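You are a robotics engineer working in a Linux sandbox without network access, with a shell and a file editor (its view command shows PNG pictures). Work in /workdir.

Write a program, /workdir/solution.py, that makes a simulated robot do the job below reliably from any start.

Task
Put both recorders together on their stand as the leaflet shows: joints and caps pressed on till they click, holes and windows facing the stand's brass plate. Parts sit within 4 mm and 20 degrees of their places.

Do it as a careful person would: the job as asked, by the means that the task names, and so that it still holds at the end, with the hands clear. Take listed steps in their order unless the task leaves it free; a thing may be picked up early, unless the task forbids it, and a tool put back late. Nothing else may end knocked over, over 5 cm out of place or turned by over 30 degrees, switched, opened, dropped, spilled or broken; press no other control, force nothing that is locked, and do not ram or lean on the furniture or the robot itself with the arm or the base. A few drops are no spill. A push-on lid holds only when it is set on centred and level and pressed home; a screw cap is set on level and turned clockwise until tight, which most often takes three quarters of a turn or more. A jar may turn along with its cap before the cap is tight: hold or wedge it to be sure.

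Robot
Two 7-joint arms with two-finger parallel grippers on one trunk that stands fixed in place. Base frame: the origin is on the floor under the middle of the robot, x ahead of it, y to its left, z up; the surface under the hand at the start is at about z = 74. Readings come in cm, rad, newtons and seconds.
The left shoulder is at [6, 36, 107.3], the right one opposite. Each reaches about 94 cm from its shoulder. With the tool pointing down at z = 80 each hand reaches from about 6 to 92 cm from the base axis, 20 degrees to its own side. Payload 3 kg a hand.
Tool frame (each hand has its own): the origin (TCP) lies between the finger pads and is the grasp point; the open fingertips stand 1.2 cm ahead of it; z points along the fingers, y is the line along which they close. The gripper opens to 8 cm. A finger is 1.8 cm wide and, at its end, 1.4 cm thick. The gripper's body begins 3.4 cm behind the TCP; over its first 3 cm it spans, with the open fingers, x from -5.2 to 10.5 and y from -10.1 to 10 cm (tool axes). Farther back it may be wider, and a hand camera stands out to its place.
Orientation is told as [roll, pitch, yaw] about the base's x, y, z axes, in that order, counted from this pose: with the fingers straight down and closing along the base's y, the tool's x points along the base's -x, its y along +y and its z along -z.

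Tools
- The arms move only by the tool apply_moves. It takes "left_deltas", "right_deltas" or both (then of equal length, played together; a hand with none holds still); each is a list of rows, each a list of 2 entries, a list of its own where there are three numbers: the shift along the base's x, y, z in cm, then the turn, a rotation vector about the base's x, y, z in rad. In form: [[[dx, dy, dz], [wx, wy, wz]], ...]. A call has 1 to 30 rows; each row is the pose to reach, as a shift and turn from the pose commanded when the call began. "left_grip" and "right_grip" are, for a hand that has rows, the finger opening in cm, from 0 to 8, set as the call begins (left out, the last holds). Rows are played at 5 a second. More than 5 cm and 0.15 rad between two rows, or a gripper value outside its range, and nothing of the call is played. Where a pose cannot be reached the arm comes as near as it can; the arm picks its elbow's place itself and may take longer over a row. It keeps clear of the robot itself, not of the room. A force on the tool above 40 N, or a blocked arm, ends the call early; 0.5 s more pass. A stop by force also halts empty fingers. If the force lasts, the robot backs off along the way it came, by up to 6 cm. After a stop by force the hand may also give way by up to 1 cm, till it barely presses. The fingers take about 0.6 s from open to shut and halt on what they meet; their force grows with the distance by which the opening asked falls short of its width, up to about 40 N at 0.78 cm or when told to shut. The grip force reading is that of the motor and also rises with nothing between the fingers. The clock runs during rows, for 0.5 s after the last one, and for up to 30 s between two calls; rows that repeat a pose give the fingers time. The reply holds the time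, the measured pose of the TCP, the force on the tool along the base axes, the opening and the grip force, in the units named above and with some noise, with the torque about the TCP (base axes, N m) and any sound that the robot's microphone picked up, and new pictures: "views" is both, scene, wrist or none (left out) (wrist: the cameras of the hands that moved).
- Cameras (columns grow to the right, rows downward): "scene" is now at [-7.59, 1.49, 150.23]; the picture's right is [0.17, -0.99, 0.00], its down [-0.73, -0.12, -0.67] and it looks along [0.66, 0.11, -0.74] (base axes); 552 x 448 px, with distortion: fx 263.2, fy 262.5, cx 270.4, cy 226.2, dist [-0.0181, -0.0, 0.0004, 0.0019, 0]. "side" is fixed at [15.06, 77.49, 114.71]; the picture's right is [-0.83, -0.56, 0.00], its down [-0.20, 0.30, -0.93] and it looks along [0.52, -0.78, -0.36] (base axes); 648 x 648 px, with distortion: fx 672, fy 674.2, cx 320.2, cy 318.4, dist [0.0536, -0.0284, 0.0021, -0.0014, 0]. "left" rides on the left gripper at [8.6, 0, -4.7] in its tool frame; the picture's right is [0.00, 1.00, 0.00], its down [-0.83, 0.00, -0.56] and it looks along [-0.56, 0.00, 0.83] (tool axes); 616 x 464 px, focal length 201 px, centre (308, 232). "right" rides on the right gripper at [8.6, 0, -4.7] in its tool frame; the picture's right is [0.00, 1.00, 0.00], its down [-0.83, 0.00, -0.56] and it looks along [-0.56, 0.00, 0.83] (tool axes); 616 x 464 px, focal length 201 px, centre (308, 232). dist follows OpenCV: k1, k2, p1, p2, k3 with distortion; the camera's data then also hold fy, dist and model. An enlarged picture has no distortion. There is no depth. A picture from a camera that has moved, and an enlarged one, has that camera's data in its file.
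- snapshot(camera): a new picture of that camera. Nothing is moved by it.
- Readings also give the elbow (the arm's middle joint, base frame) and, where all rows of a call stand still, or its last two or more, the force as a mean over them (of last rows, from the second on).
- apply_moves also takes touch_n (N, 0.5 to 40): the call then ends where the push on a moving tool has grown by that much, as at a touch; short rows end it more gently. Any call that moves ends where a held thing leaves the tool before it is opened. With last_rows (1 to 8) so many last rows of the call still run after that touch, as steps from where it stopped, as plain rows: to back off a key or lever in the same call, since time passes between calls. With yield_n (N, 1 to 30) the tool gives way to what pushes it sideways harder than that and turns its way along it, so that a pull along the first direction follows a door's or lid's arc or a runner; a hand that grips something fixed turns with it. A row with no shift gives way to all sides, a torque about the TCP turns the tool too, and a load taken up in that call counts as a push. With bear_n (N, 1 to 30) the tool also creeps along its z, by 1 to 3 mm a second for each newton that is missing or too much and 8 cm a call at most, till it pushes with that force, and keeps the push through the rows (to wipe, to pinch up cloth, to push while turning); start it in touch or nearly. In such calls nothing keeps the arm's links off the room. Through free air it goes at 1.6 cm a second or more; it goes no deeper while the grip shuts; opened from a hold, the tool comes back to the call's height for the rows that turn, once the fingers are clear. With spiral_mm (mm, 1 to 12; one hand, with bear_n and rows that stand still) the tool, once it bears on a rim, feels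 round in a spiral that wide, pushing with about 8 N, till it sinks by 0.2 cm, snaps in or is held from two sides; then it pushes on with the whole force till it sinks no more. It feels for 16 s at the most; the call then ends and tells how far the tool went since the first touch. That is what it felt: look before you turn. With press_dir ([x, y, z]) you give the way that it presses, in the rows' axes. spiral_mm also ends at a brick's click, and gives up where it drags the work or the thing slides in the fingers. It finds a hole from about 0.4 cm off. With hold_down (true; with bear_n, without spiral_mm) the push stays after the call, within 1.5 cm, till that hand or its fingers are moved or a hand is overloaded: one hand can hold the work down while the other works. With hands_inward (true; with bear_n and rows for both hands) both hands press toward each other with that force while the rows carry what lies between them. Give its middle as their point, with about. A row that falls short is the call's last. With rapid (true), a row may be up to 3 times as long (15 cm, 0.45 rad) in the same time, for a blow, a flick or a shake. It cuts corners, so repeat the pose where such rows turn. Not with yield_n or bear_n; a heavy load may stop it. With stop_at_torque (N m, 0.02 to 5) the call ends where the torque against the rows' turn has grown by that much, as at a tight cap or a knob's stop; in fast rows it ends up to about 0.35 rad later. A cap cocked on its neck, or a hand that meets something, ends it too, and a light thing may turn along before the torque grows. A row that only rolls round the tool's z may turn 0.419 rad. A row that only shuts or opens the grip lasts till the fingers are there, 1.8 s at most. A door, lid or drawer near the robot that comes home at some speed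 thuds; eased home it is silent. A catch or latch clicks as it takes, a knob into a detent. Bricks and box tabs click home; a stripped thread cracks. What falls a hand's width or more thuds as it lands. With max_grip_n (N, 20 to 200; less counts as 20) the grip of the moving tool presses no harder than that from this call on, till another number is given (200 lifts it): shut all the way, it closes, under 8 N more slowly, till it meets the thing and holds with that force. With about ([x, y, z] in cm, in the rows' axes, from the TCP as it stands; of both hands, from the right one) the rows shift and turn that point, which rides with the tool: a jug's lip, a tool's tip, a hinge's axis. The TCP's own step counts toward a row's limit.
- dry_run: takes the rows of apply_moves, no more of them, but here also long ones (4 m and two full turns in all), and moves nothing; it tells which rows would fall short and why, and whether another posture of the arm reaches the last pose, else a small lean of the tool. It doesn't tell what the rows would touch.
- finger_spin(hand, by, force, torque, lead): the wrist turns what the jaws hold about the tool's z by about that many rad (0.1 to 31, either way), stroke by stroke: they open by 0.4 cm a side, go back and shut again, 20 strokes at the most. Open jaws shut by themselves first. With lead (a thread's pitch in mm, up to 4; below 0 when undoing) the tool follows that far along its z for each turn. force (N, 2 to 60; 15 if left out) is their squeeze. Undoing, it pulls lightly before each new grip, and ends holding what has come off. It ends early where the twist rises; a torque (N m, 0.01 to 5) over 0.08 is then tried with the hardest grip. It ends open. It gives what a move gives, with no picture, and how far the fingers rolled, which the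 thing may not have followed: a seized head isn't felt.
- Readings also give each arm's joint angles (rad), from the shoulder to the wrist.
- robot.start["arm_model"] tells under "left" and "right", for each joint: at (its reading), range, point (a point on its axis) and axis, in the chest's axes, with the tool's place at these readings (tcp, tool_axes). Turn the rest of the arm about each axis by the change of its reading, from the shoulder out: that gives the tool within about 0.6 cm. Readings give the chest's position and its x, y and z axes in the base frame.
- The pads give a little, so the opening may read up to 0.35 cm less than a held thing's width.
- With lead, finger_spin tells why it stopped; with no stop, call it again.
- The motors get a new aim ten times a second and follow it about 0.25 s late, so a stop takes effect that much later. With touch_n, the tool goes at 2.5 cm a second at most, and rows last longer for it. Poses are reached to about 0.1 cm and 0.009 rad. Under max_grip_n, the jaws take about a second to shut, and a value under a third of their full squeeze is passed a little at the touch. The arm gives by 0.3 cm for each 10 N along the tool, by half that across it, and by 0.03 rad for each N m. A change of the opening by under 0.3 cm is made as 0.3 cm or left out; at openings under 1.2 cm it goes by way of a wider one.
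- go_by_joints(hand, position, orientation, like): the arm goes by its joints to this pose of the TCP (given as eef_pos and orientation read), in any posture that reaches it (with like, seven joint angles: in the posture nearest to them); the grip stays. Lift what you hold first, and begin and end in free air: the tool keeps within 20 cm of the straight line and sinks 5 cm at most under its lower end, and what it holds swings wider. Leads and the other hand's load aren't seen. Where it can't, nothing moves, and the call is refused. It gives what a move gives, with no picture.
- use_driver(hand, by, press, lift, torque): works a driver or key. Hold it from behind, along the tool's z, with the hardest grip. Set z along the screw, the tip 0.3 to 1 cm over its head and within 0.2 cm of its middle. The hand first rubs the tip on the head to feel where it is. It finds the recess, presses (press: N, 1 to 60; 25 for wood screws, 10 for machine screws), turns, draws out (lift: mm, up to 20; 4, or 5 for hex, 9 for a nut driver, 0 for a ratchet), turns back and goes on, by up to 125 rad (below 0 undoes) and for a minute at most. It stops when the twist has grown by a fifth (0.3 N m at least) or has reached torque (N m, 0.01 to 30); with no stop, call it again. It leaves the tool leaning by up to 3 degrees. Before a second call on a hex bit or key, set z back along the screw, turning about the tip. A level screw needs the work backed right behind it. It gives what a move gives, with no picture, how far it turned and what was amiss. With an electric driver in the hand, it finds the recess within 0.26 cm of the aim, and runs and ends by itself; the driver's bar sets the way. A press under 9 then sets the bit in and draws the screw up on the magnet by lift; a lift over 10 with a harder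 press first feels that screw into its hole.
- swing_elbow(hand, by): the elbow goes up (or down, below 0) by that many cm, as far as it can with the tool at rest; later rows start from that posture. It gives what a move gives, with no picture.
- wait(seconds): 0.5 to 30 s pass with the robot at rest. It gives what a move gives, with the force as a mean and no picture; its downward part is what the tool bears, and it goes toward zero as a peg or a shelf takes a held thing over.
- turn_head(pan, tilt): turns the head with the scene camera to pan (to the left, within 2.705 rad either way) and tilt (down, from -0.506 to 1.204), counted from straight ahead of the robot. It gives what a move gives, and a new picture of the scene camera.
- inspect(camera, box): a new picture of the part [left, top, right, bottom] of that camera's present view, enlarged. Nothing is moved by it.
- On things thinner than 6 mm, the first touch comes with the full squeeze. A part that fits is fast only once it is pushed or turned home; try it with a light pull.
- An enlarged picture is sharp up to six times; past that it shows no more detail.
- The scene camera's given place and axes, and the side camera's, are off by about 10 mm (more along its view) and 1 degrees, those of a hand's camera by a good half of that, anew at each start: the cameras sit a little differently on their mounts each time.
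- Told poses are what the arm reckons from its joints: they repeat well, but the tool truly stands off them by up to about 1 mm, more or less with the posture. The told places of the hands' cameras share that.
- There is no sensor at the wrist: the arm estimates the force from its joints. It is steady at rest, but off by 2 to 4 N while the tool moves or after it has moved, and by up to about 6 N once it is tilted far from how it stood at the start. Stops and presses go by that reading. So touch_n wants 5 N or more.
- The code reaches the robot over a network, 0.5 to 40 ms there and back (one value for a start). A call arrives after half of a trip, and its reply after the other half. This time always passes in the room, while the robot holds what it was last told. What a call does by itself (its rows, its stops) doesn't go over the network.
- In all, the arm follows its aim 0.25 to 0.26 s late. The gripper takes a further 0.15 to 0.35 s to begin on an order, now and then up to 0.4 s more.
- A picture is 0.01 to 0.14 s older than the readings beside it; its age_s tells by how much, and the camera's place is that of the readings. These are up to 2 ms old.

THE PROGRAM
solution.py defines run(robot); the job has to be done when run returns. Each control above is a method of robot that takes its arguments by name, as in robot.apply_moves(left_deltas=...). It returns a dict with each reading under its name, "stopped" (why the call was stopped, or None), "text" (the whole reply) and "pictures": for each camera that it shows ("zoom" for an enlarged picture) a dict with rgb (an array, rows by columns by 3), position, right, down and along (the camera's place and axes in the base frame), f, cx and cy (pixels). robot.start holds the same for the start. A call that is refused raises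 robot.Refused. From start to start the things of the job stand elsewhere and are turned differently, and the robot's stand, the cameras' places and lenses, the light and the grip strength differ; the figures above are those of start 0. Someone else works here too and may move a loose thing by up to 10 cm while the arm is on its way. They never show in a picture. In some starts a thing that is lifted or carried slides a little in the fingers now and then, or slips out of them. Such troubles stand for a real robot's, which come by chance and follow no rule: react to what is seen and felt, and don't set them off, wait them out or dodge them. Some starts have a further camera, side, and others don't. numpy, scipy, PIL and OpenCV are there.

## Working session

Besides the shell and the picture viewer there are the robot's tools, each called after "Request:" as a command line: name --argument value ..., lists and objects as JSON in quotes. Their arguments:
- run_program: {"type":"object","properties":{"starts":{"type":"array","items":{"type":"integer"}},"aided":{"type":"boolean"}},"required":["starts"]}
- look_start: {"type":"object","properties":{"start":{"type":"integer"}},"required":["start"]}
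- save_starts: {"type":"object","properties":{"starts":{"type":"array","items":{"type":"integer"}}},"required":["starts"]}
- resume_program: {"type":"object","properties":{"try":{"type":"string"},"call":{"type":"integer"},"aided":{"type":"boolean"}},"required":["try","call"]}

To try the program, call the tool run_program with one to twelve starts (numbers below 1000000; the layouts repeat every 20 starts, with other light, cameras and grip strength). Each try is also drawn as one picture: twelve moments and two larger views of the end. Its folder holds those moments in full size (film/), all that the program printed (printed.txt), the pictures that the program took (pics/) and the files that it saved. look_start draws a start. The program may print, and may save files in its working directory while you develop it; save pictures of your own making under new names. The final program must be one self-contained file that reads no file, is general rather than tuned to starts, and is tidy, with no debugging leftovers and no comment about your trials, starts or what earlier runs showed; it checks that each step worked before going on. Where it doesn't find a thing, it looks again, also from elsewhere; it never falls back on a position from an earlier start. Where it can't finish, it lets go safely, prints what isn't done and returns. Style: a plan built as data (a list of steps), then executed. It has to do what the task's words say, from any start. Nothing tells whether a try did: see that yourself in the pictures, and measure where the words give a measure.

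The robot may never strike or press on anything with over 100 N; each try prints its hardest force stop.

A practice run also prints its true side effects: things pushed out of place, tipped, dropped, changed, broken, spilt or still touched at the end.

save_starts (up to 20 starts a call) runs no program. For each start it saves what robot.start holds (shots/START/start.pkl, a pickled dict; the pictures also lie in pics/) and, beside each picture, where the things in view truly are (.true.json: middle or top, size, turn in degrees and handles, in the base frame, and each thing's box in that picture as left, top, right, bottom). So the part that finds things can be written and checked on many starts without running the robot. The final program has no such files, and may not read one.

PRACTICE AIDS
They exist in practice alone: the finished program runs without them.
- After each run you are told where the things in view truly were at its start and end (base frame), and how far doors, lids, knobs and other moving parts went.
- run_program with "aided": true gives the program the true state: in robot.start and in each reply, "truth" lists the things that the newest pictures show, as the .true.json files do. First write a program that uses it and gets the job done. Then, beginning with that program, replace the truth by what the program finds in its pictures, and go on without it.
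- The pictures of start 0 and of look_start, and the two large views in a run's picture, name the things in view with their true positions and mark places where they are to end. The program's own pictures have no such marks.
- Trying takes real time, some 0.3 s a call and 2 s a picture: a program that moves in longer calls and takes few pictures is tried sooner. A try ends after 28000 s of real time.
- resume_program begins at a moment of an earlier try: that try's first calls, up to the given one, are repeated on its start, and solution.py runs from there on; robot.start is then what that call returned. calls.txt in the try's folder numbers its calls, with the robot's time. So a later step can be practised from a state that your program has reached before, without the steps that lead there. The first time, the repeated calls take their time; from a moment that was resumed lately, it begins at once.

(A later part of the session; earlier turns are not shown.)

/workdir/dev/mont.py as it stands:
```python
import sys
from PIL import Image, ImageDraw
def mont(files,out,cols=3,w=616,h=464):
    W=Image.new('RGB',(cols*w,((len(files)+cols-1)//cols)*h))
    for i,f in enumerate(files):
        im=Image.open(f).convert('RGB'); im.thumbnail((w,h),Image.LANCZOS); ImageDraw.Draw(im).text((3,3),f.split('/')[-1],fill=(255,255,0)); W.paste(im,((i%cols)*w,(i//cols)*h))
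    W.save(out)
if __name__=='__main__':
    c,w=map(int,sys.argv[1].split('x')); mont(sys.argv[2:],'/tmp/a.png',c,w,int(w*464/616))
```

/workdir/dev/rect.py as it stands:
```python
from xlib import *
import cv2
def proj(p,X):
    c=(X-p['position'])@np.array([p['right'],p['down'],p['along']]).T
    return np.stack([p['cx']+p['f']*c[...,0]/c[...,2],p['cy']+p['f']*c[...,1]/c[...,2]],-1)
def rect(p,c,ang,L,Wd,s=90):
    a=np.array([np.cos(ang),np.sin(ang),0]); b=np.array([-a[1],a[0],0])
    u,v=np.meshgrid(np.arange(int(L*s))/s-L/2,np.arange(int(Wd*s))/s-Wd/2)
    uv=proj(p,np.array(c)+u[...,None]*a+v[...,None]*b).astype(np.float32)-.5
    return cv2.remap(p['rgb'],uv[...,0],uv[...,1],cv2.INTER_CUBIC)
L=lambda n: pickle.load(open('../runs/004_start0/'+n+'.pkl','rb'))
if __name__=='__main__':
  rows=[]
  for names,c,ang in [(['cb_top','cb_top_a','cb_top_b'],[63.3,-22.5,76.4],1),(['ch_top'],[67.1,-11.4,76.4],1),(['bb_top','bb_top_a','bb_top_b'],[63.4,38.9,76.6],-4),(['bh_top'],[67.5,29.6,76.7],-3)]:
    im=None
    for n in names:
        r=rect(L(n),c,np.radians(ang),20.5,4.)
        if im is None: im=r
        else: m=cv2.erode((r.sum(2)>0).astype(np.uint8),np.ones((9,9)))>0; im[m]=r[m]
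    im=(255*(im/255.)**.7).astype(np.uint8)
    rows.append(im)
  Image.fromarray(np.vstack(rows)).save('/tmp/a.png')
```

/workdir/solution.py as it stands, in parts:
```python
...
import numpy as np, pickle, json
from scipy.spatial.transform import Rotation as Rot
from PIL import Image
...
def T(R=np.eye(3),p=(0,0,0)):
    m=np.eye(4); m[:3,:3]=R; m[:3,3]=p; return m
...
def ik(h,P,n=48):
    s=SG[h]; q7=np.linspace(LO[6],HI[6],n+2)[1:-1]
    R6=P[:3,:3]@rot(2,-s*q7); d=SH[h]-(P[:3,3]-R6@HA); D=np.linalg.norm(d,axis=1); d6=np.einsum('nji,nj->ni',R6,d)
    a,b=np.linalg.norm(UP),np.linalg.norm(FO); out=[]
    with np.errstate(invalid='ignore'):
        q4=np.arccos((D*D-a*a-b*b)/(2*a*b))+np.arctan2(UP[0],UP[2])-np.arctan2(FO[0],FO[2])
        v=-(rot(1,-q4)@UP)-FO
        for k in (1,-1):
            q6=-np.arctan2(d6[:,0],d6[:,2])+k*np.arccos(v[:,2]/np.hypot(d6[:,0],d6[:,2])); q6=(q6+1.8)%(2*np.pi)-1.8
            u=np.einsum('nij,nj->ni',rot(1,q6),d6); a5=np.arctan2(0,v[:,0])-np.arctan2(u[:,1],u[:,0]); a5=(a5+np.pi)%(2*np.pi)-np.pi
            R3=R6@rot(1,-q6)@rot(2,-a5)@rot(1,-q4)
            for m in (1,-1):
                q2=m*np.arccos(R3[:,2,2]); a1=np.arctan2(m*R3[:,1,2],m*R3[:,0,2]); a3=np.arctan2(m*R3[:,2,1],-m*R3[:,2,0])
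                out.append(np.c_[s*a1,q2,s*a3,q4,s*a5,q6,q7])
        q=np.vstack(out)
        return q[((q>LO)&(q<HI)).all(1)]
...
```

View /tmp/a.png

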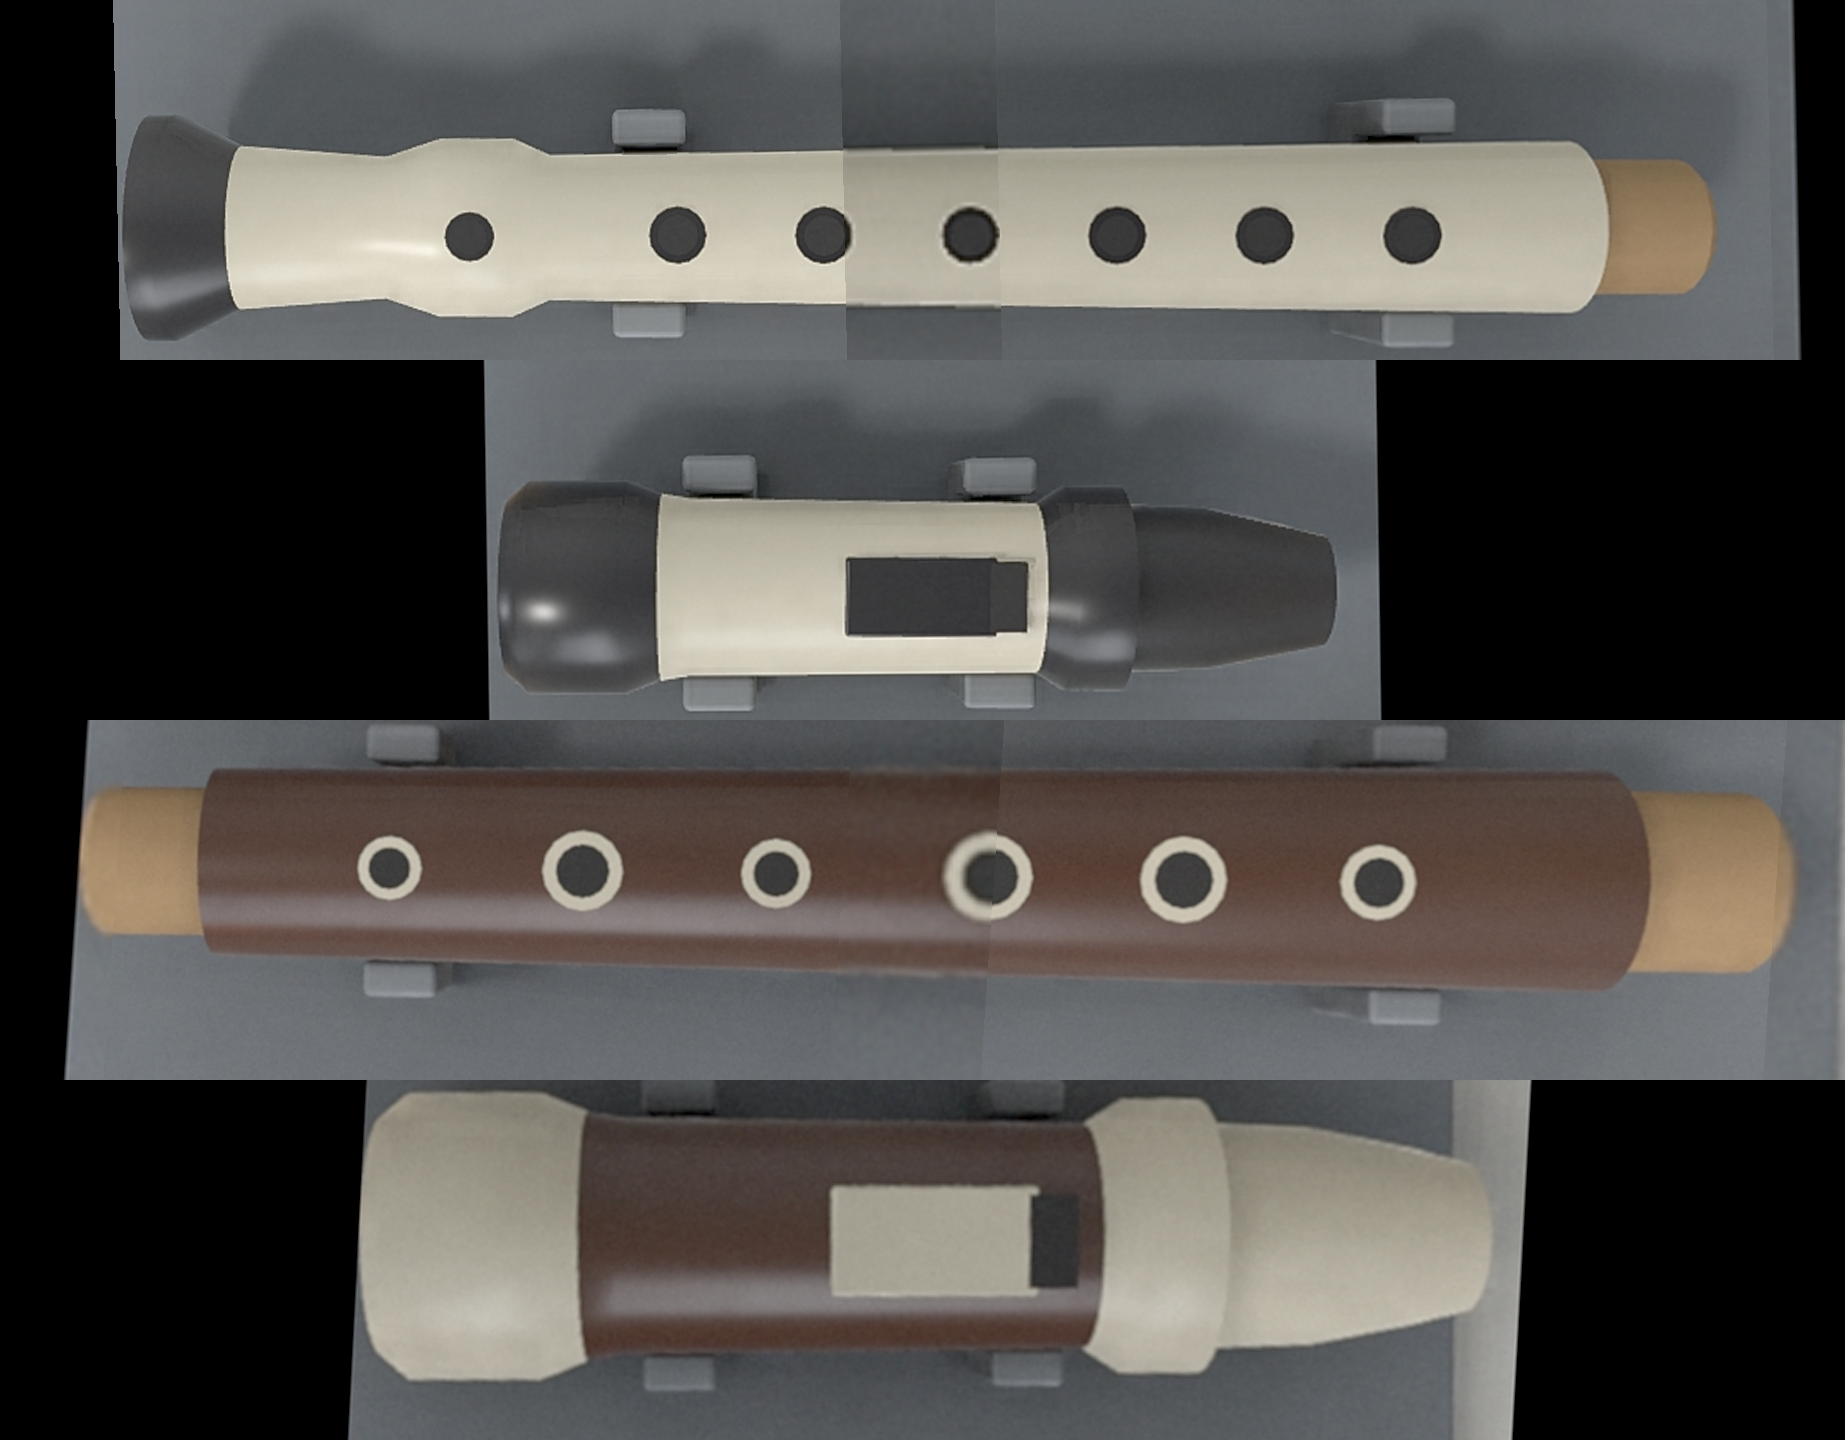

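```bash
mkdir -p /workdir/src; cd /workdir/src; cat > 10_geometry.py <<'E'
# ---------------------------------------------------------------- geometry (cm, rad)

X, Y, Z = np.eye(3)
TOOL_DOWN = np.diag([-1.0, 1.0, -1.0])


def unit(v):
    v = np.asarray(v, float)
    return v / (np.linalg.norm(v, axis=-1, keepdims=True) + 1e-12)


def wrap(angle):
    return (angle + np.pi) % (2 * np.pi) - np.pi


def rot(axis, angle):
    """Rotation matrices about the x (0), y (1) or z (2) axis."""
    angle = np.asarray(angle, float)
    m = np.zeros(angle.shape + (3, 3))
    i, j = (axis + 1) % 3, (axis + 2) % 3
    m[..., axis, axis] = 1
    m[..., i, i] = m[..., j, j] = np.cos(angle)
    m[..., j, i] = np.sin(angle)
    m[..., i, j] = -m[..., j, i]
    return m


def pose(R=np.eye(3), p=(0, 0, 0)):
    R, p = np.asarray(R, float), np.asarray(p, float)
    m = np.zeros(np.broadcast_shapes(R.shape[:-2], p.shape[:-1]) + (4, 4))
    m[..., :3, :3], m[..., :3, 3], m[..., 3, 3] = R, p, 1
    return m


def shift(x=0.0, y=0.0, z=0.0):
    return pose(p=(x, y, z))


def spin(angle):
    return pose(rot(2, angle))


def twist(v):
    """The pose for a shift v[:3] and a rotation vector v[3:]."""
    return pose(cv2.Rodrigues(np.array(v[3:6], float))[0], v[:3])


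def moved(P, by):
    return pose(P[..., :3, :3], P[..., :3, 3] + by)


def frame(z, x, p=(0, 0, 0)):
    """The pose at p with the given z axis and its x axis as near to x as can be."""
    z = unit(z)
    y = unit(np.cross(z, x))
    return pose(np.stack([np.cross(y, z), y, np.broadcast_to(z, y.shape)], -1), p)


def apply(P, points):
    return np.asarray(points, float) @ np.swapaxes(P[..., :3, :3], -1, -2) + P[..., None, :3, 3]


def at(P, point):
    return P[..., :3, :3] @ np.asarray(point, float) + P[..., :3, 3]


def rotvec(R):
    return Rotation.from_matrix(R).as_rotvec()


def between(A, B, t):
    """Poses on the straight way from A to B."""
    t = np.asarray(t, float)[..., None]
    turn = Rotation.from_rotvec(t * rotvec(B[:3, :3] @ A[:3, :3].T)).as_matrix()
    return pose(turn @ A[:3, :3], A[:3, 3] + t * (B[:3, 3] - A[:3, 3]))


def angle_between(a, b):
    return np.arccos(np.clip(np.sum(unit(a) * unit(b), -1), -1, 1))


# ---------------------------------------------------------------- arm kinematics

class Kinematics:
    """One arm: joints about z and y in turn, with the lengths taken from the arm model."""

    def __init__(self, model, chest):
        points = np.array(model["point"] + [model["tcp"]], float)
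        axes = unit(model["axis"])
        for j, reading in enumerate(model["at"]):
            back = Rotation.from_rotvec(-reading * axes[j]).as_matrix()
            points[j + 1:] = (points[j + 1:] - points[j]) @ back.T + points[j]
            axes[j + 1:] = axes[j + 1:] @ back.T
        self.sense = np.sign(axes[0, 2])
        self.shoulder = points[0] + chest
        self.upper, self.fore, self.hand = ((points[b] - points[a]) * [1, 0, 1]
                                            for a, b in ((0, 3), (3, 4), (4, 7)))
        self.low, self.high = np.array(model["range"]).T

    def links(self, q):
        """Poses of the upper arm, the forearm, the wrist and the tool."""
        q, s = np.asarray(q, float), self.sense
        upper = rot(2, s * q[..., 0]) @ rot(1, q[..., 1]) @ rot(2, s * q[..., 2])
        elbow = upper @ rot(1, q[..., 3])
        fore = elbow @ rot(2, s * q[..., 4])
        wrist = fore @ rot(1, q[..., 5])
        centre = self.shoulder + upper @ self.upper + elbow @ self.fore
        return (pose(upper, self.shoulder), pose(fore, centre), pose(wrist, centre),
                pose(wrist @ rot(2, s * q[..., 6]), centre + wrist @ self.hand))

    def tool(self, q):
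        return self.links(q)[3]

    def room(self, q):
        """How far the postures are from the joints' stops and from the stretched elbow."""
        return np.minimum(np.minimum(q - self.low, self.high - q).min(-1), q[..., 3] - 0.45)

    def postures(self, P, steps=40, last=None):
        """All postures that reach the poses P, by steps of the last joint: (pose index, angles)."""
        P, s = P.reshape(-1, 4, 4), self.sense
        if last is None:
            last = np.linspace(self.low[6], self.high[6], steps + 2)[1:-1]
        index, q7 = np.repeat(np.arange(len(P)), len(last)), np.tile(last, len(P))
        wrist = P[index, :3, :3] @ rot(2, -s * q7)
        d = np.einsum("nji,nj->ni", wrist, self.shoulder - P[index, :3, 3] + wrist @ self.hand)
        a, b = norm(self.upper), norm(self.fore)
        cosine = ((d * d).sum(1) - a * a - b * b) / (2 * a * b)
        q4 = (np.arccos(np.clip(cosine, -1, 1)) + np.arctan2(self.upper[0], self.upper[2])
              - np.arctan2(self.fore[0], self.fore[2]))
        v = -(rot(1, -q4) @ self.upper) - self.fore
        ratio = v[:, 2] / np.hypot(d[:, 0], d[:, 2])
        ok = (abs(cosine) < 1) & (abs(ratio) < 1)
        index, q7, wrist, d, q4, v, ratio = (w[ok] for w in (index, q7, wrist, d, q4, v, ratio))
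        found = []
        for bend in (1, -1):
            q6 = wrap(bend * np.arccos(ratio) - np.arctan2(d[:, 0], d[:, 2]) - 1.3) + 1.3
            u = np.einsum("nij,nj->ni", rot(1, q6), d)
            q5 = wrap(np.arctan2(0, v[:, 0]) - np.arctan2(u[:, 1], u[:, 0]))
            R = wrist @ rot(1, -q6) @ rot(2, -q5) @ rot(1, -q4)
            for m in (1, -1):
                found.append(np.c_[s * np.arctan2(m * R[:, 1, 2], m * R[:, 0, 2]),
                                   m * np.arccos(np.clip(R[:, 2, 2], -1, 1)),
                                   s * np.arctan2(m * R[:, 2, 1], -m * R[:, 2, 0]), q4, s * q5, q6, q7])
        q = np.vstack(found)
        ok = self.room(q) > 0
        return np.tile(index, 4)[ok], q[ok]

    def follow(self, q, P):
        """The postures near q that reach the poses P, and whether they do."""
        q = np.array(q, float).reshape(-1, 7)
        P = np.broadcast_to(P, (len(q), 4, 4))
        for _ in range(8):
            upper, fore, wrist, tool = self.links(q)
            error = np.c_[(P[:, :3, 3] - tool[:, :3, 3]) / 30,
                          rotvec(P[:, :3, :3] @ tool[:, :3, :3].swapaxes(1, 2))]
            if abs(error).max() < 1e-4:
                break
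            s = self.sense
            axes = np.stack([np.broadcast_to(s * Z, (len(q), 3)), rot(2, s * q[:, 0])[:, :, 1],
                             s * upper[:, :3, 2], upper[:, :3, 1], s * fore[:, :3, 2],
                             fore[:, :3, 1], s * tool[:, :3, 2]], 1)
            pivots = np.stack([upper[:, :3, 3]] * 3 + [at(upper, self.upper)]
                              + [wrist[:, :3, 3]] * 2 + [tool[:, :3, 3]], 1)
            J = np.concatenate([np.cross(axes, tool[:, None, :3, 3] - pivots) / 30, axes], 2)
            step = (J @ np.linalg.solve(J.swapaxes(1, 2) @ J + 1e-4 * np.eye(6), error[..., None]))[..., 0]
            q += step / np.maximum(1, abs(step).max(1, keepdims=True) / 0.4)
        return q, abs(error).max(1) < 3e-3
E
cat > 00_head.py <<'E'
"""Assembles a sopranino and a descant recorder on their stand."""
import heapq
from dataclasses import dataclass, field

import cv2
import numpy as np
from numpy.linalg import inv, norm
from scipy.spatial.transform import Rotation
E
cat > 30_room.py <<'E'
# ---------------------------------------------------------------- obstacles and paths

def grid(xs, ys, zs, radius):
    return [(x, y, z, radius) for x in xs for y in ys for z in zs]


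# Balls (x, y, z, radius) that cover the links, each in the frame of its link.
LINK_BALLS = [
    np.array([(0, 0, 10, 7), (0, 0, 19, 6.5), (4, 0, 26, 6.5), (8.2, 5, 31.6, 6.7), (8.2, -5, 31.6, 6.7)]),
    np.array([(0, 0, -29, 6.5), (0, 0, -23, 6.3), (0, 3.5, -18, 5.6), (0, 7, -13, 4.8), (0, 8.5, -7, 5),
              (0, 8, 0, 5.8), (0, 3.5, 0, 5.8)]),
    np.array([(0, -1, 0, 5.4), (-4.4, 0, 0, 5.4), (-8.8, 0, -4.5, 5), (-8.8, 0, 0, 5), (-8.8, 0, 4, 4.8)])]
HAND_BALLS = np.array(
    grid([0], np.linspace(-8.3, 8.3, 11), [-5.2], 2.0)
    + grid([-1.2, 1.2], np.linspace(-8.3, 8.3, 8), [-5.6, -8.6], 2.1)
    + grid([-1.6, 1.6], [-1.6, 1.6], [-12.3], 2.9) + grid([0], [-7, 7], [-12.5], 3.0)
    + [(9.0, 0, -5.4, 2.7), (6.2, 0, -7.6, 1.7), (4, 0, -9, 1.7)])
FINGER_BALLS = np.array(grid([-0.3, 0.3], [0.7], [0.55, -0.5], 0.72) + [(0, 1.1, -1.7, 1.15), (0, 1.5, -2.8, 1.3)])
SKIN = 4.0


def carried(P, balls):
    """The balls as they stand when their frame is at the poses P."""
    centres = apply(P, balls[:, :3])
    return np.concatenate([centres, np.broadcast_to(balls[:, 3:], centres.shape[:-1] + (1,))], -1)


def finger_balls(gap):
    one = FINGER_BALLS + [0, gap / 2, 0, 0]
    return np.vstack([one, one * [1, -1, 1, 1]])


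def hand_balls(gap):
    return np.vstack([finger_balls(gap), HAND_BALLS])


def link_balls(kin, links):
    return np.concatenate([carried(P, balls * [1, kin.sense, 1, 1]) for P, balls in zip(links, LINK_BALLS)], -2)


def box(P, size):
    """An obstacle: a box about the origin of P."""
    return P, np.array(size, float) / 2, False


def drum(P, radius, low, high):
    """An obstacle: a cylinder on the z axis of P."""
    return P @ shift(z=(low + high) / 2), np.array([radius, radius, (high - low) / 2]), True


def clearance(balls, solids, others=None):
    """For each set of balls, the least distance (up to SKIN) to the solids and the other balls."""
    flat = balls.reshape(-1, 4)
    least = np.full(len(flat), SKIN)
    lows, highs = (flat[:, :3] - flat[:, 3:] - SKIN).T.copy(), (flat[:, :3] + flat[:, 3:] + SKIN).T.copy()

    def within(low, high):
        near = np.flatnonzero(lows[2] < high[2])
        for k in (1, 0, 2):
            near = near[(lows[k, near] < high[k]) & (highs[k, near] > low[k])]
        return near

    for P, half, is_round in solids:
        span = abs(P[:3, :3]) @ half
        near = within(P[:3, 3] - span, P[:3, 3] + span)
        if len(near):
            local = abs((flat[near, :3] - P[:3, 3]) @ P[:3, :3])
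            if is_round:
                local[:, :2] = np.hypot(local[:, 0], local[:, 1])[:, None] * [1, 0]
            d = local - half
            distance = norm(np.maximum(d, 0), axis=1) + np.minimum(d.max(1), 0)
            least[near] = np.minimum(least[near], distance - flat[near, 3])
    if others is not None:
        near = within((others[:, :3] - others[:, 3:]).min(0), (others[:, :3] + others[:, 3:]).max(0))
        for part in np.array_split(near, len(near) // 20000 + 1):
            if len(part):
                distance = (cdist(flat[part, :3], others[:, :3]) - others[:, 3]).min(1)
                least[part] = np.minimum(least[part], distance - flat[part, 3])
    return least.reshape(balls.shape[:-1]).min(-1)


class Space:
    """What one arm, with its hand and load (balls in the tool frame), has to keep clear of."""

    def __init__(self, kin, load, solids, others):
        self.kin, self.load, self.solids, self.others = kin, load, solids, others
        self.post = [drum(pose(p=kin.shoulder), 11, -40, 7)]

    def at_tool(self, P):
        return clearance(carried(P, self.load), self.solids, self.others)

    def of_links(self, q):
        """Clearance of the links, which count as 1.5 cm thicker, and of the hand from its own arm."""
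        links = self.kin.links(q)
        arm = link_balls(self.kin, links)
        hand = carried(links[3], self.load[::3])
        own = norm(hand[..., None, :3] - arm[..., None, :10, :3], axis=-1) - hand[..., None, 3] - arm[..., None, :10, 3]
        return np.minimum.reduce([clearance(arm, self.solids, self.others) - 1.5, own.min((-1, -2)),
                                  clearance(np.concatenate([hand, arm[..., 9:, :]], -2), self.post)])

    def at(self, q):
        return np.minimum(self.at_tool(self.kin.tool(q)), self.of_links(q))

    def path(self, start, goal, margin=2.0):
        """Postures to pass on a free way from start to goal, or None: a lazily checked road map."""
        kin, rng = self.kin, np.random.default_rng(1)
        ends = np.array([start, goal])
        end_room = self.at(ends)

        def free(a, b):
            q = np.linspace(a, b, int(abs(b - a) @ JOINT_SWEEP / 1.5) + 3)
            away = abs(q[:, None] - ends) @ JOINT_SWEEP
            needed = np.minimum(margin, (end_room - 0.25 + 0.05 * away).min(1))
            return all((self.at(q[part]) >= needed[part]).all() for part in (slice(2, None, 5), slice(None)))

        if free(start, goal):
            return [goal]
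        nodes = list(ends)
        for q in ends:
            P = kin.tool(q)
            for by in (7 * Z, 16 * Z, -8 * P[:3, 2], 10 * Z - 12 * P[:3, 2], 8 * Z - 15 * X):
                lifted, ok = kin.follow(q, moved(P, by))
                nodes += list(lifted[ok])
        checked = {}
        for spread in (0.25, 0.5, 0.8, 1.1):
            t = rng.random((150, 1))
            drawn = start * (1 - t) + goal * t + rng.normal(0, spread, (150, 7)) - [0, 0.3, 0, 0, 0, 0, 0]
            drawn = drawn[kin.room(drawn) > 0.1]
            nodes += list(drawn[self.at(drawn) > margin][:30])
            q = np.array(nodes)
            length = norm((q[:, None] - q) * np.sqrt(JOINT_SWEEP), axis=-1) + 2.0
            length[kin.room(q) < min(0.08, kin.room(ends).min())] = 1e6
            for _ in range(60):
                for (a, b), ok in checked.items():
                    if not ok:
                        length[a, b] = length[b, a] = 1e6
                cost, before = dijkstra(length, indices=1, return_predecessors=True)
                if cost[0] >= 1e6:
                    break
                way = [0]
                while way[-1] != 1:
                    way.append(before[way[-1]])
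                for edge in zip(way, way[1:]):
                    if edge not in checked:
                        checked[edge] = free(*q[list(edge)])
                    if not checked[edge]:
                        break
                else:
                    return list(q[way[1:]])
        return None


JOINT_SWEEP = np.array([70, 70, 50, 50, 25, 28, 12.0])
E
sed -i 's/^from scipy.spatial.transform import Rotation/from scipy.sparse.csgraph import dijkstra\nfrom scipy.spatial.distance import cdist\nfrom scipy.spatial.transform import Rotation/' 00_head.py
cd /workdir/dev; cat > xlib2.py <<'E'
import pickle
from PIL import Image
np.set_printoptions(precision=3,suppress=True,linewidth=160)
MOUNT=pose(np.array([[0,-.8266,-.5628],[1,0,0],[0,-.5628,.8266]]),[8.6,0,-4.75])
class Bot:
    def __init__(s,robot):
        s.r=robot; s.last=dict(robot.start); st=pickle.load(open('/workdir/shots/0/start.pkl','rb'))
        s.kin={h:Kinematics(st['arm_model'][h],np.array([0,0,107.3])) for h in ('left','right')}
        s.solids=[box(shift(80,0,69),(300,300,10)),box(shift(80,-65,100),(300,10,300))]; s.load={'left':np.zeros((0,4)),'right':np.zeros((0,4))}
        s.cams=robot.start.get('pictures',{})
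        if 'left_eef_pos' not in s.last: s.call('wait',seconds=.5)
    def call(s,name,**k):
        r=getattr(s.r,name)(**k)
        if 'left_eef_pos' in r: s.last=r
        return r
    def pose(s,h): return pose(Rotation.from_euler('xyz',s.last[h+'_orientation']).as_matrix()@TOOL_DOWN,s.last[h+'_eef_pos'])
    def q(s,h): return np.array(s.last[h+'_joint angles'])
    def space(s,h):
        o='left' if h=='right' else 'right'; L=s.kin[o].links(s.q(o))
        oth=np.vstack([link_balls(s.kin[o],L),carried(L[3],hand_balls(s.last[o+'_finger_gap']))])
        return Space(s.kin[h],np.vstack([hand_balls(s.last[h+'_finger_gap']),s.load[h]]),s.solids,oth)
    def show(s,h,tag=''):
        r=s.last
        extra=[l for l in r['text'].split('\n') if not l.startswith(('left_','right_','chest','head','clock','left joints','right joints','stops so'))]
        print(tag,r['clock'],r[h+'_eef_pos'],r[h+'_orientation'],'F',r[h+'_force'],'M',r[h+'_moment'],'gap',r[h+'_finger_gap'],r[h+'_grip_force'],*extra)
    def move(s,h,P,step=3.,turn=.12,grip=None,hold=0,**k):
        while 1:
            C=s.pose(h); d=P[:3,3]-C[:3,3]; w=rotvec(P[:3,:3]@C[:3,:3].T)
            n=max(1,int(np.ceil(max(norm(d)/step,norm(w)/turn))))
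            rows=[[list(d*i/n),list(w*i/n)] for i in range(1,n+1)]; rows+=[rows[-1]]*hold
            a={h+'_deltas':rows[:30]}
            if grip is not None: a[h+'_grip']=grip
            r=s.call('apply_moves',**a,**k)
            if len(rows)<=30 or r['stopped']: return r
    def shift(s,h,d,**k): return s.move(h,moved(s.pose(h),np.array(d,float)),**k)
    def grip(s,h,g,n=4,**k): return s.call('apply_moves',**{h+'_deltas':[[[0,0,0],[0,0,0]]]*n,h+'_grip':g},**k)
    def goj(s,h,P,then=()):
        K=s.kin[h]; sp=s.space(h); _,Q=K.postures(P,150); Q=Q[K.room(Q)>.12]
        for P2 in then:
            Q2,ok=K.follow(Q,P2); Q=Q[ok&(K.room(Q2)>.1)&(sp.of_links(Q2)>0)]
        if len(Q): Q=Q[sp.of_links(Q)>0]
        if not len(Q): raise RuntimeError('no posture')
        c=norm(Q-s.q(h),axis=1)+8*np.maximum(0,.4-K.room(Q))+np.maximum(0,125-at(K.links(Q)[0],K.upper)[:,2])*.1
        way=sp.path(s.q(h),Q[c.argmin()])
        if way is None: raise RuntimeError('no way')
        for g in way:
            q0=s.q(h); n=int(abs(g-q0).max()/1.3)+1
            for q in np.linspace(q0,g,n+1)[1:]:
                Pq=K.tool(q)
                r=s.call('go_by_joints',hand=h,position=list(Pq[:3,3]),orientation=list(Rotation.from_matrix(Pq[:3,:3]@TOOL_DOWN).as_euler('xyz')),like=list(q))
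                if r['stopped'] or abs(s.q(h)-q).max()>.1: print('goj',q,'->',s.q(h),r['stopped'])
        return r
    def keep(s,p,name,h=None):
        p=dict(p); p['name']=name; p['read']={k:v for k,v in s.last.items() if k not in('pictures','text','arm_model')}
        Image.fromarray(p['rgb']).save(name+'.png'); pickle.dump(p,open(name+'.pkl','wb')); return p
    def snap(s,cam,name): return s.keep(s.call('snapshot',camera=cam)['pictures'][cam],name)
    def zoom(s,cam,Xp,half,name):
        if cam in s.kin:
            c=at(inv(s.pose(cam)@MOUNT),Xp); f,cx,cy,W,H=201.1,308,232,616,464
        else:
            if cam not in s.cams: s.cams[cam]=s.call('snapshot',camera=cam)['pictures'][cam]
            p=s.cams[cam]; c=np.array([p['right'],p['down'],p['along']])@(np.array(Xp)-p['position']); f,cx,cy=p['f'],p['cx'],p['cy']; H,W=p['rgb'].shape[:2]
        u,v,r=cx+f*c[0]/c[2],cy+f*c[1]/c[2],min(f*half/c[2],W/2)
        rv=r*H/W; u=np.clip(u,r,W-r); v=np.clip(v,rv,H-rv)
        return s.keep(s.call('inspect',camera=cam,box=[int(u-r),int(v-rv),int(u+r),int(v+rv)])['pictures']['zoom'],name)
def lookpose(Xp,dirn,dist,up):
    a=unit(dirn); u=unit(np.array(up,float)-a*(np.array(up,float)@a))
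    return pose(np.c_[np.cross(-u,a),-u,a],np.array(Xp)-a*dist)@inv(MOUNT)
E
cat > mk.sh <<'E'
#!/bin/sh
cd /workdir; cat src/00_head.py src/10_geometry.py src/30_room.py dev/xlib2.py dev/$1 > solution.py
E
chmod +x mk.sh
python3 - <<'E'
from rect import *
p=L('st_top'); 
def back(p,uv,z):
    d=np.array([p['right'],p['down'],p['along']]).T@np.array([(uv[0]-p['cx'])/p['f'],(uv[1]-p['cy'])/p['f'],1]); return p['position']+d*(z-p['position'][2])/d[2]
C=np.array([back(p,np.array(u)-[1232,928],76.1) for u in [(1679,950),(1786,1112),(1436,1354),(1323,1204)]])
c=C.mean(0); ax=(C[3]+C[2]-C[0]-C[1]); ax/=np.linalg.norm(ax); ay=np.cross([0,0,1],ax); print(c,np.degrees(np.arctan2(ax[1],ax[0])))
loc=lambda X:np.array([(X-c)@ax,(X-c)@ay])
print([loc(x) for x in C])
for u,z in [((1669,1110),79.6),((1467,1250),79.6),((1655,1109),76.3),((1475,1236),76.3)]: print(loc(back(p,np.array(u)-[1232,928],z)))
for u in [(1450,1127),(1559,1049),(1576,1075),(1467,1152)]: print(loc(back(p,np.array(u)-[1232,928],76.3)))
E
```

```text
[56.663  9.032 76.1  ] -54.62812900320262
[array([-10.127,  -4.47 ]), array([-10.12,   4.47]), array([10.126,  4.52 ]), array([10.122, -4.52 ])]
[-5.115  0.775]
[4.951 0.74 ]
[-5.19   0.814]
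[5.102 0.856]
[ 3.031 -3.978]
[-3.139 -3.979]
[-3.101 -2.565]
[ 3.071 -2.583]
```

```bash
cd /workdir; cat > dev/x0.py <<'E'
STAND=pose(rot(2,np.radians(-55)),[56.7,8.6,74])
PEG={'c':at(STAND,[5,.8,2.3]),'b':at(STAND,[-5,.8,2.3])}
def lying(c,yaw,L):
    a=np.radians(yaw+90); z=np.array([np.cos(a),np.sin(a),0]); return frame(z,Z,np.array(c)-z*L/2)
P0={'cb':lying([63.3,-22.5,76.4],-89,16.9),'ch':lying([67.1,-11.4,76.4],-89,8.9),'bb':lying([63.4,38.9,76.6],-94,18),'bh':lying([67.5,29.6,76.7],-93,11.7)}
def setup(robot):
    b=Bot(robot)
    b.solids+=[box(STAND@shift(z=1.15),(20,9,2.3)),drum(pose(p=PEG['c']),.5,0,3.5),drum(pose(p=PEG['b']),.5,0,3.5),
      box(shift(63.3,-16.5,75.5),(22,19,4.4)),box(shift(63.4,34.4,75.5),(22,19,5)),drum(shift(52.2,27.3,74),1.6,0,6.5),box(shift(97,7,87),(20,46,28))]
    return b
def grasp(h,tilt=0,az=0,flip=1):
    """tool pose in the part's frame (x: holes); tilt>0: fingers point to the lower end"""
    z=rot(2,az)@np.array([-np.cos(tilt),0,-np.sin(tilt)]); return frame(z,flip*(Z+rot(2,az)@X*.01),[0,0,h])
def chain(G,r,L): return carried(inv(G),np.array([(0,0,z,r) for z in np.arange(.8,L-.5,1.)]))
E
cat > dev/e2.py <<'E'
def run(robot):
    b=setup(robot); h='right'
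    G=grasp(11.8); P=P0['cb']@G
    b.goj(h,moved(P,8*Z),then=[P]); b.show(h,'pre')
    b.move(h,moved(P,2*Z),grip=4); b.move(h,P); b.show(h,'at'); b.move(h,P); b.show(h,'at'); print(P[:3,3])
    b.grip(h,0,n=5); b.show(h,'shut'); b.shift(h,[0,0,8]); b.show(h,'lift'); b.snap(h,'held')
    b.load[h]=chain(G,1.2,16.9)
    goal=pose(rot(2,np.radians(-145+45)),PEG['c'])
    b.goj(h,moved(goal@G,5*Z),then=[goal@G]); b.move(h,moved(goal@G,4.2*Z)); b.show(h,'over'); print(b.q(h))
    b.snap(h,'over')
    b.goj('left',lookpose(PEG['c']+4*Z,[.2,-1,-.35],22,Z)); b.snap('left','over_l'); b.zoom('left',PEG['c']+4*Z,5,'over_lz'); b.zoom('scene',PEG['c']+4*Z,10,'over_s')
    b.call('wait',seconds=.6); b.show(h,'rest')
    b.shift(h,[0,0,-1.5],step=.3,touch_n=6); b.show(h,'down1'); b.zoom('left',PEG['c']+4*Z,5,'down1')
E
cat dev/x0.py dev/e2.py > dev/cur.py; dev/mk.sh cur.py
```

```text
(no output)
```

Request:
run_program --starts '[0]'

```text
start 0: the program crashed; ended at 20 s after 14 calls; force stops 0; side effects: rec small is still touched; picture: runs/005_start0/film.png
truly, at the start (base frame, cm): recorder stand middle [56.7, 8.6, 76.9], turned -55.0 degrees; cream body joint middle [63.3, -22.5, 76.4], turned -89.0 degrees; brown foot joint middle [52.2, 27.3, 77.5], turned -106.0 degrees; cream head joint middle [67.1, -11.4, 76.4], turned -89.0 degrees; cream mouthpiece cap middle [73.1, -7.1, 75.7], turned 98.0 degrees; brown body joint middle [63.4, 38.9, 76.6], turned -94.0 degrees; brown head joint middle [67.5, 29.6, 76.7], turned -93.0 degrees; brown mouthpiece cap middle [56.6, -7.2, 76.0], turned 46.0 degrees; sopranino parts board middle [63.3, -16.5, 75.2], turned -89.0 degrees; descant parts board middle [63.4, 34.4, 75.3], turned -94.0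 degrees; recorder leaflet middle [92.3, 7.3, 87.3], turned -83.0 degrees
truly, at the end (base frame, cm): recorder stand middle [56.7, 8.6, 76.9], turned -55.0 degrees; cream body joint middle [60.2, 4.9, 89.0], turned -15.0 degrees; brown foot joint middle [52.2, 27.3, 77.5], turned -106.0 degrees; cream head joint middle [67.1, -11.4, 76.4], turned -89.0 degrees; cream mouthpiece cap middle [73.1, -7.1, 75.7], turned 98.0 degrees; brown body joint middle [63.4, 38.9, 76.6], turned -94.0 degrees; brown head joint middle [67.5, 29.6, 76.7], turned -93.0 degrees; brown mouthpiece cap middle [56.6, -7.2, 76.0], turned 46.0 degrees; sopranino parts board middle [63.3, -16.5, 75.2], turned -89.0 degrees; recorder leaflet middle [92.3, 7.3, 87.3], turned -83.0 degrees; descant parts board middle [63.4, 34.4, 75.3], turned -94.0 degrees
pre 6.1 [66.65, -22.49, 84.42] [0.0, 0.002, -3.121] F [-0.4, 0.7, 0.9] M [-0.14, 0.11, -0.03] gap 8.0 0.1
at 8.0 [66.69, -22.47, 76.48] [0.002, 0.0, -3.127] F [0.2, 0.4, 0.4] M [-0.01, 0.06, -0.11] gap 4.0 0.1
at 8.7 [66.66, -22.43, 76.38] [-0.005, 0.0, -3.122] F [0.4, -0.2, -0.6] M [0.04, 0.13, -0.03] gap 4.0 0.0
[ 66.649 -22.442  76.4  ]
shut 10.6 [66.63, -22.46, 76.34] [-0.004, 0.0, -3.122] F [-0.2, -0.2, -1.0] M [0.03, 0.09, -0.07] gap 1.66 39.9
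lift 11.9 [66.63, -22.46, 84.36] [-0.005, 0.0, -3.122] F [-0.9, 0.0, -0.2] M [0.08, 0.02, -0.01] gap 1.66 40.6
over 19.6 [60.18, 4.97, 92.33] [0.757, 1.566, -0.993] F [-4.2, -0.1, -0.3] M [0.42, -0.05, 0.35] gap 1.63 40.2
[-0.243  0.773  0.752  1.974  1.843  0.904  0.316]
Traceback (most recent call last):
  File "solution.py", line 423, in run
    b.goj('left',lookpose(PEG['c']+4*Z,[.2,-1,-.35],22,Z)); b.snap('left','over_l'); b.zoom('left',PEG['c']+4*Z,5,'over_lz'); b.zoom('scene',PEG['c']+4*Z,10,'over_s')
    ~~~~~^^^^^^^^^^^^^^^^^^^^^^^^^^^^^^^^^^^^^^^^^^^^^^^^^
  File "solution.py", line 372, in goj
    if not len(Q): raise RuntimeError('no posture')
                   ^^^^^^^^^^^^^^^^^^^^^^^^^^^^^^^^
RuntimeError: no posture
```

```bash
cd /workdir; cat > dev/e3.py <<'E'
def run(robot):
    b=setup(robot); h='right'
    G=grasp(11.8)
    b.goj('left',lookpose(PEG['c']+4*Z,[.4,-1,-.9],24,Z)); b.snap('left','over_l'); b.zoom('left',PEG['c']+4*Z,5,'over_lz'); b.zoom('scene',PEG['c']+4*Z,10,'over_s')
    b.call('wait',seconds=.6); b.show(h,'rest')
    for i in range(6):
        r=b.shift(h,[0,0,-.9],step=.3,touch_n=8); b.show(h,'down')
        if i in(0,2): b.zoom('side',PEG['c']+4*Z,6,'down%d'%i)
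        if r['stopped']: break
    b.zoom('side',PEG['c']+4*Z,6,'down')
    b.call('wait',seconds=.6); b.show(h,'rest')
E
cat dev/x0.py dev/e3.py > dev/cur.py; dev/mk.sh cur.py
```

```text
(no output)
```

Request:
resume_program --try "runs/005_start0" --call 14

```text
start 0: the program ran to its end; ended at 34 s after 17 calls; force stops 0; side effects: rec small is still touched; picture: runs/006_start0/film.png
truly, at the start (base frame, cm): recorder stand middle [56.7, 8.6, 76.9], turned -55.0 degrees; cream body joint middle [63.3, -22.5, 76.4], turned -89.0 degrees; brown foot joint middle [52.2, 27.3, 77.5], turned -106.0 degrees; cream head joint middle [67.1, -11.4, 76.4], turned -89.0 degrees; cream mouthpiece cap middle [73.1, -7.1, 75.7], turned 98.0 degrees; brown body joint middle [63.4, 38.9, 76.6], turned -94.0 degrees; brown head joint middle [67.5, 29.6, 76.7], turned -93.0 degrees; brown mouthpiece cap middle [56.6, -7.2, 76.0], turned 46.0 degrees; sopranino parts board middle [63.3, -16.5, 75.2], turned -89.0 degrees; descant parts board middle [63.4, 34.4, 75.3], turned -94.0 degrees; recorder leaflet middle [92.3, 7.3, 87.3], turned -83.0 degrees
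truly, at the end (base frame, cm): recorder stand middle [56.7, 8.6, 76.9], turned -55.0 degrees; cream body joint middle [60.2, 4.9, 85.1], turned -15.0 degrees; brown foot joint middle [52.2, 27.3, 77.5], turned -106.0 degrees; cream head joint middle [67.1, -11.4, 76.4], turned -89.0 degrees; cream mouthpiece cap middle [73.1, -7.1, 75.7], turned 98.0 degrees; brown body joint middle [63.4, 38.9, 76.6], turned -94.0 degrees; brown head joint middle [67.5, 29.6, 76.7], turned -93.0 degrees; brown mouthpiece cap middle [56.6, -7.2, 76.0], turned 46.0 degrees; descant parts board middle [63.4, 34.4, 75.3], turned -94.0 degrees; sopranino parts board middle [63.3, -16.5, 75.2], turned -89.0 degrees; recorder leaflet middle [92.3, 7.3, 87.3], turned -83.0 degrees
rest 25.3 [60.2, 4.99, 92.3] [0.723, 1.566, -1.026] F [-4.2, -1.7, -1.5] M [0.41, -0.1, 0.26] gap 1.63 40.1
down 26.6 [60.2, 4.98, 91.37] [0.758, 1.566, -0.991] F [-3.8, -1.3, -0.9] M [0.38, -0.11, 0.39] gap 1.63 39.7
down 28.3 [60.22, 5.01, 90.47] [0.745, 1.567, -1.003] F [-3.6, -1.4, -0.1] M [0.43, -0.05, 0.35] gap 1.63 39.7
down 29.6 [60.23, 5.03, 89.6] [0.747, 1.565, -1.001] F [-3.5, -1.4, 0.3] M [0.22, -0.1, 0.43] gap 1.63 40.1
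down 31.3 [60.19, 4.99, 88.73] [0.885, 1.566, -0.864] F [-3.9, -1.4, 0.2] M [0.46, 0.08, 0.3] gap 1.63 40.2
down 32.7 [60.26, 5.0, 88.33] [0.712, 1.566, -1.037] F [-3.2, -1.5, 0.7] M [0.42, -0.15, 0.46] gap 1.63 40.4 stopped in row 4 (right hand): the force on the tool changed by as much as was asked; the commanded pose now lies on the row's line, as far along as the tool got
rest 34.1 [60.26, 5.0, 88.33] [0.708, 1.565, -1.04] F [-3.1, -1.3, 0.2] M [0.44, -0.17, 0.45] gap 1.63 40.4
```

```bash
cd /workdir/runs/006_start0; python3 /workdir/dev/mont.py 3x560 ../005_start0/over.png over_l.png over_lz.png over_s.png down0.png down.png
```

```text
(no output)
```

View /tmp/a.png

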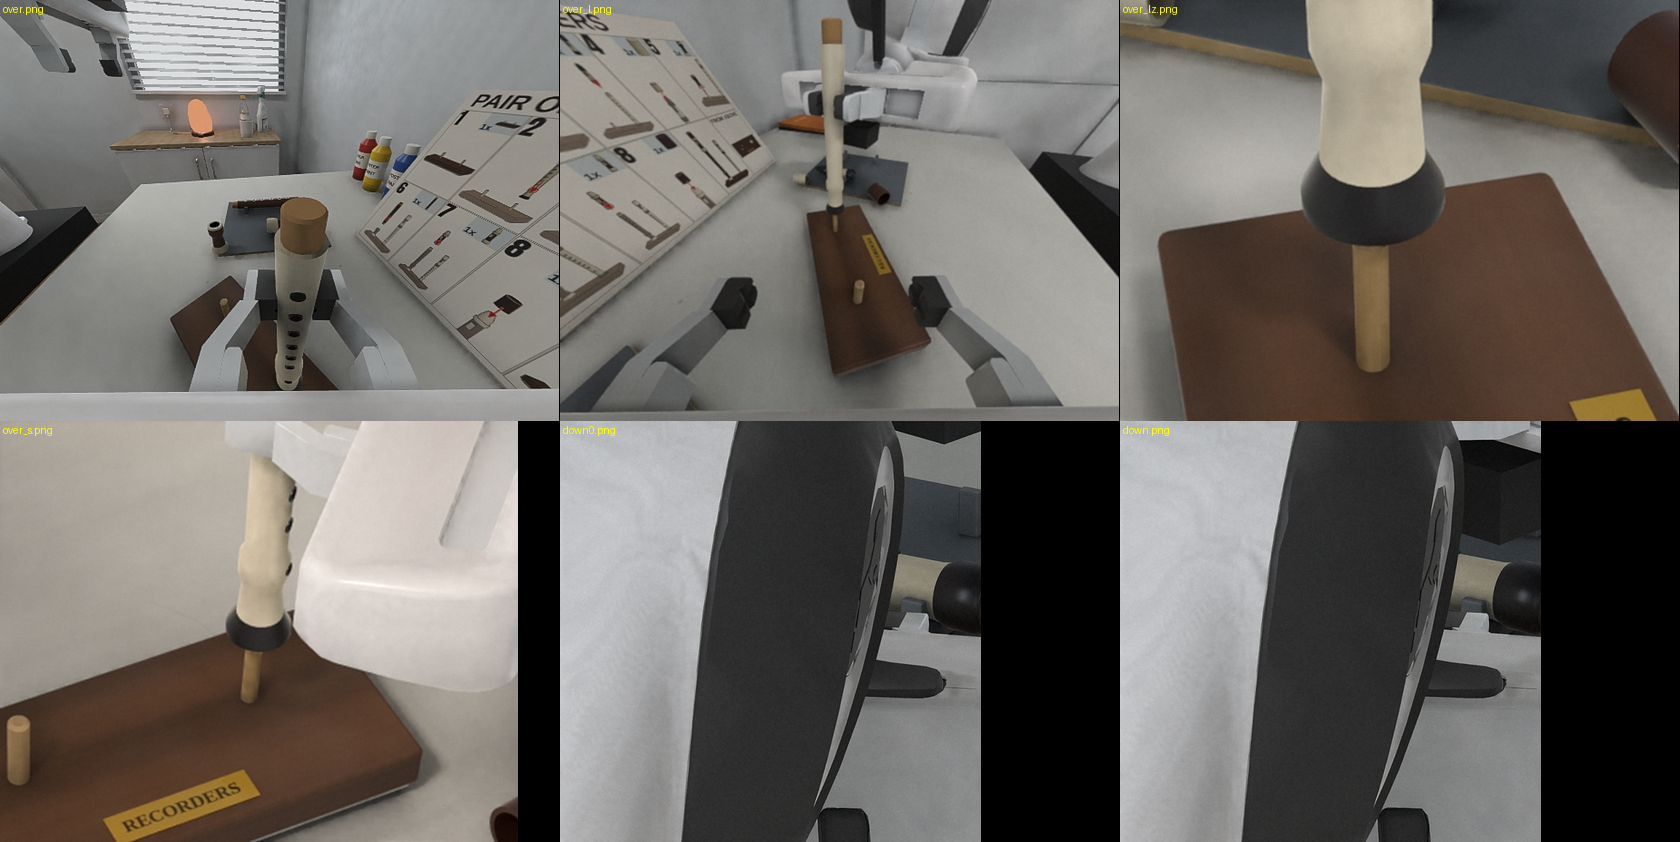

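```bash
cd /workdir; cat > dev/e4.py <<'E'
def run(robot):
    b=setup(robot); h='right'
    b.show(h,'start')
    for i in range(5):
        r=b.shift(h,[0,0,-.12],step=.3,hold=2); b.show(h,'push')
    r=b.shift(h,[0,0,-.6],step=.1,touch_n=25); b.show(h,'push')
    b.zoom('left',PEG['c']+2*Z,4,'down')
    b.call('wait',seconds=.6); b.show(h,'rest')
    for i in range(3):
        P=b.pose(h); P[:3,:3]=rot(2,np.radians(-15))@P[:3,:3]; b.move(h,P,turn=.06,hold=2,stop_at_torque=1.); b.show(h,'turn')
    b.grip(h,4); b.show(h,'open'); b.zoom('left',PEG['c']+2*Z,4,'down2')
    b.grip(h,0); b.show(h,'shut')
    r=b.shift(h,[0,0,1],step=.1,touch_n=25); b.show(h,'pull'); b.zoom('left',PEG['c']+2*Z,4,'down3')
E
cat dev/x0.py dev/e4.py > dev/cur.py; dev/mk.sh cur.py
```

```text
(no output)
```

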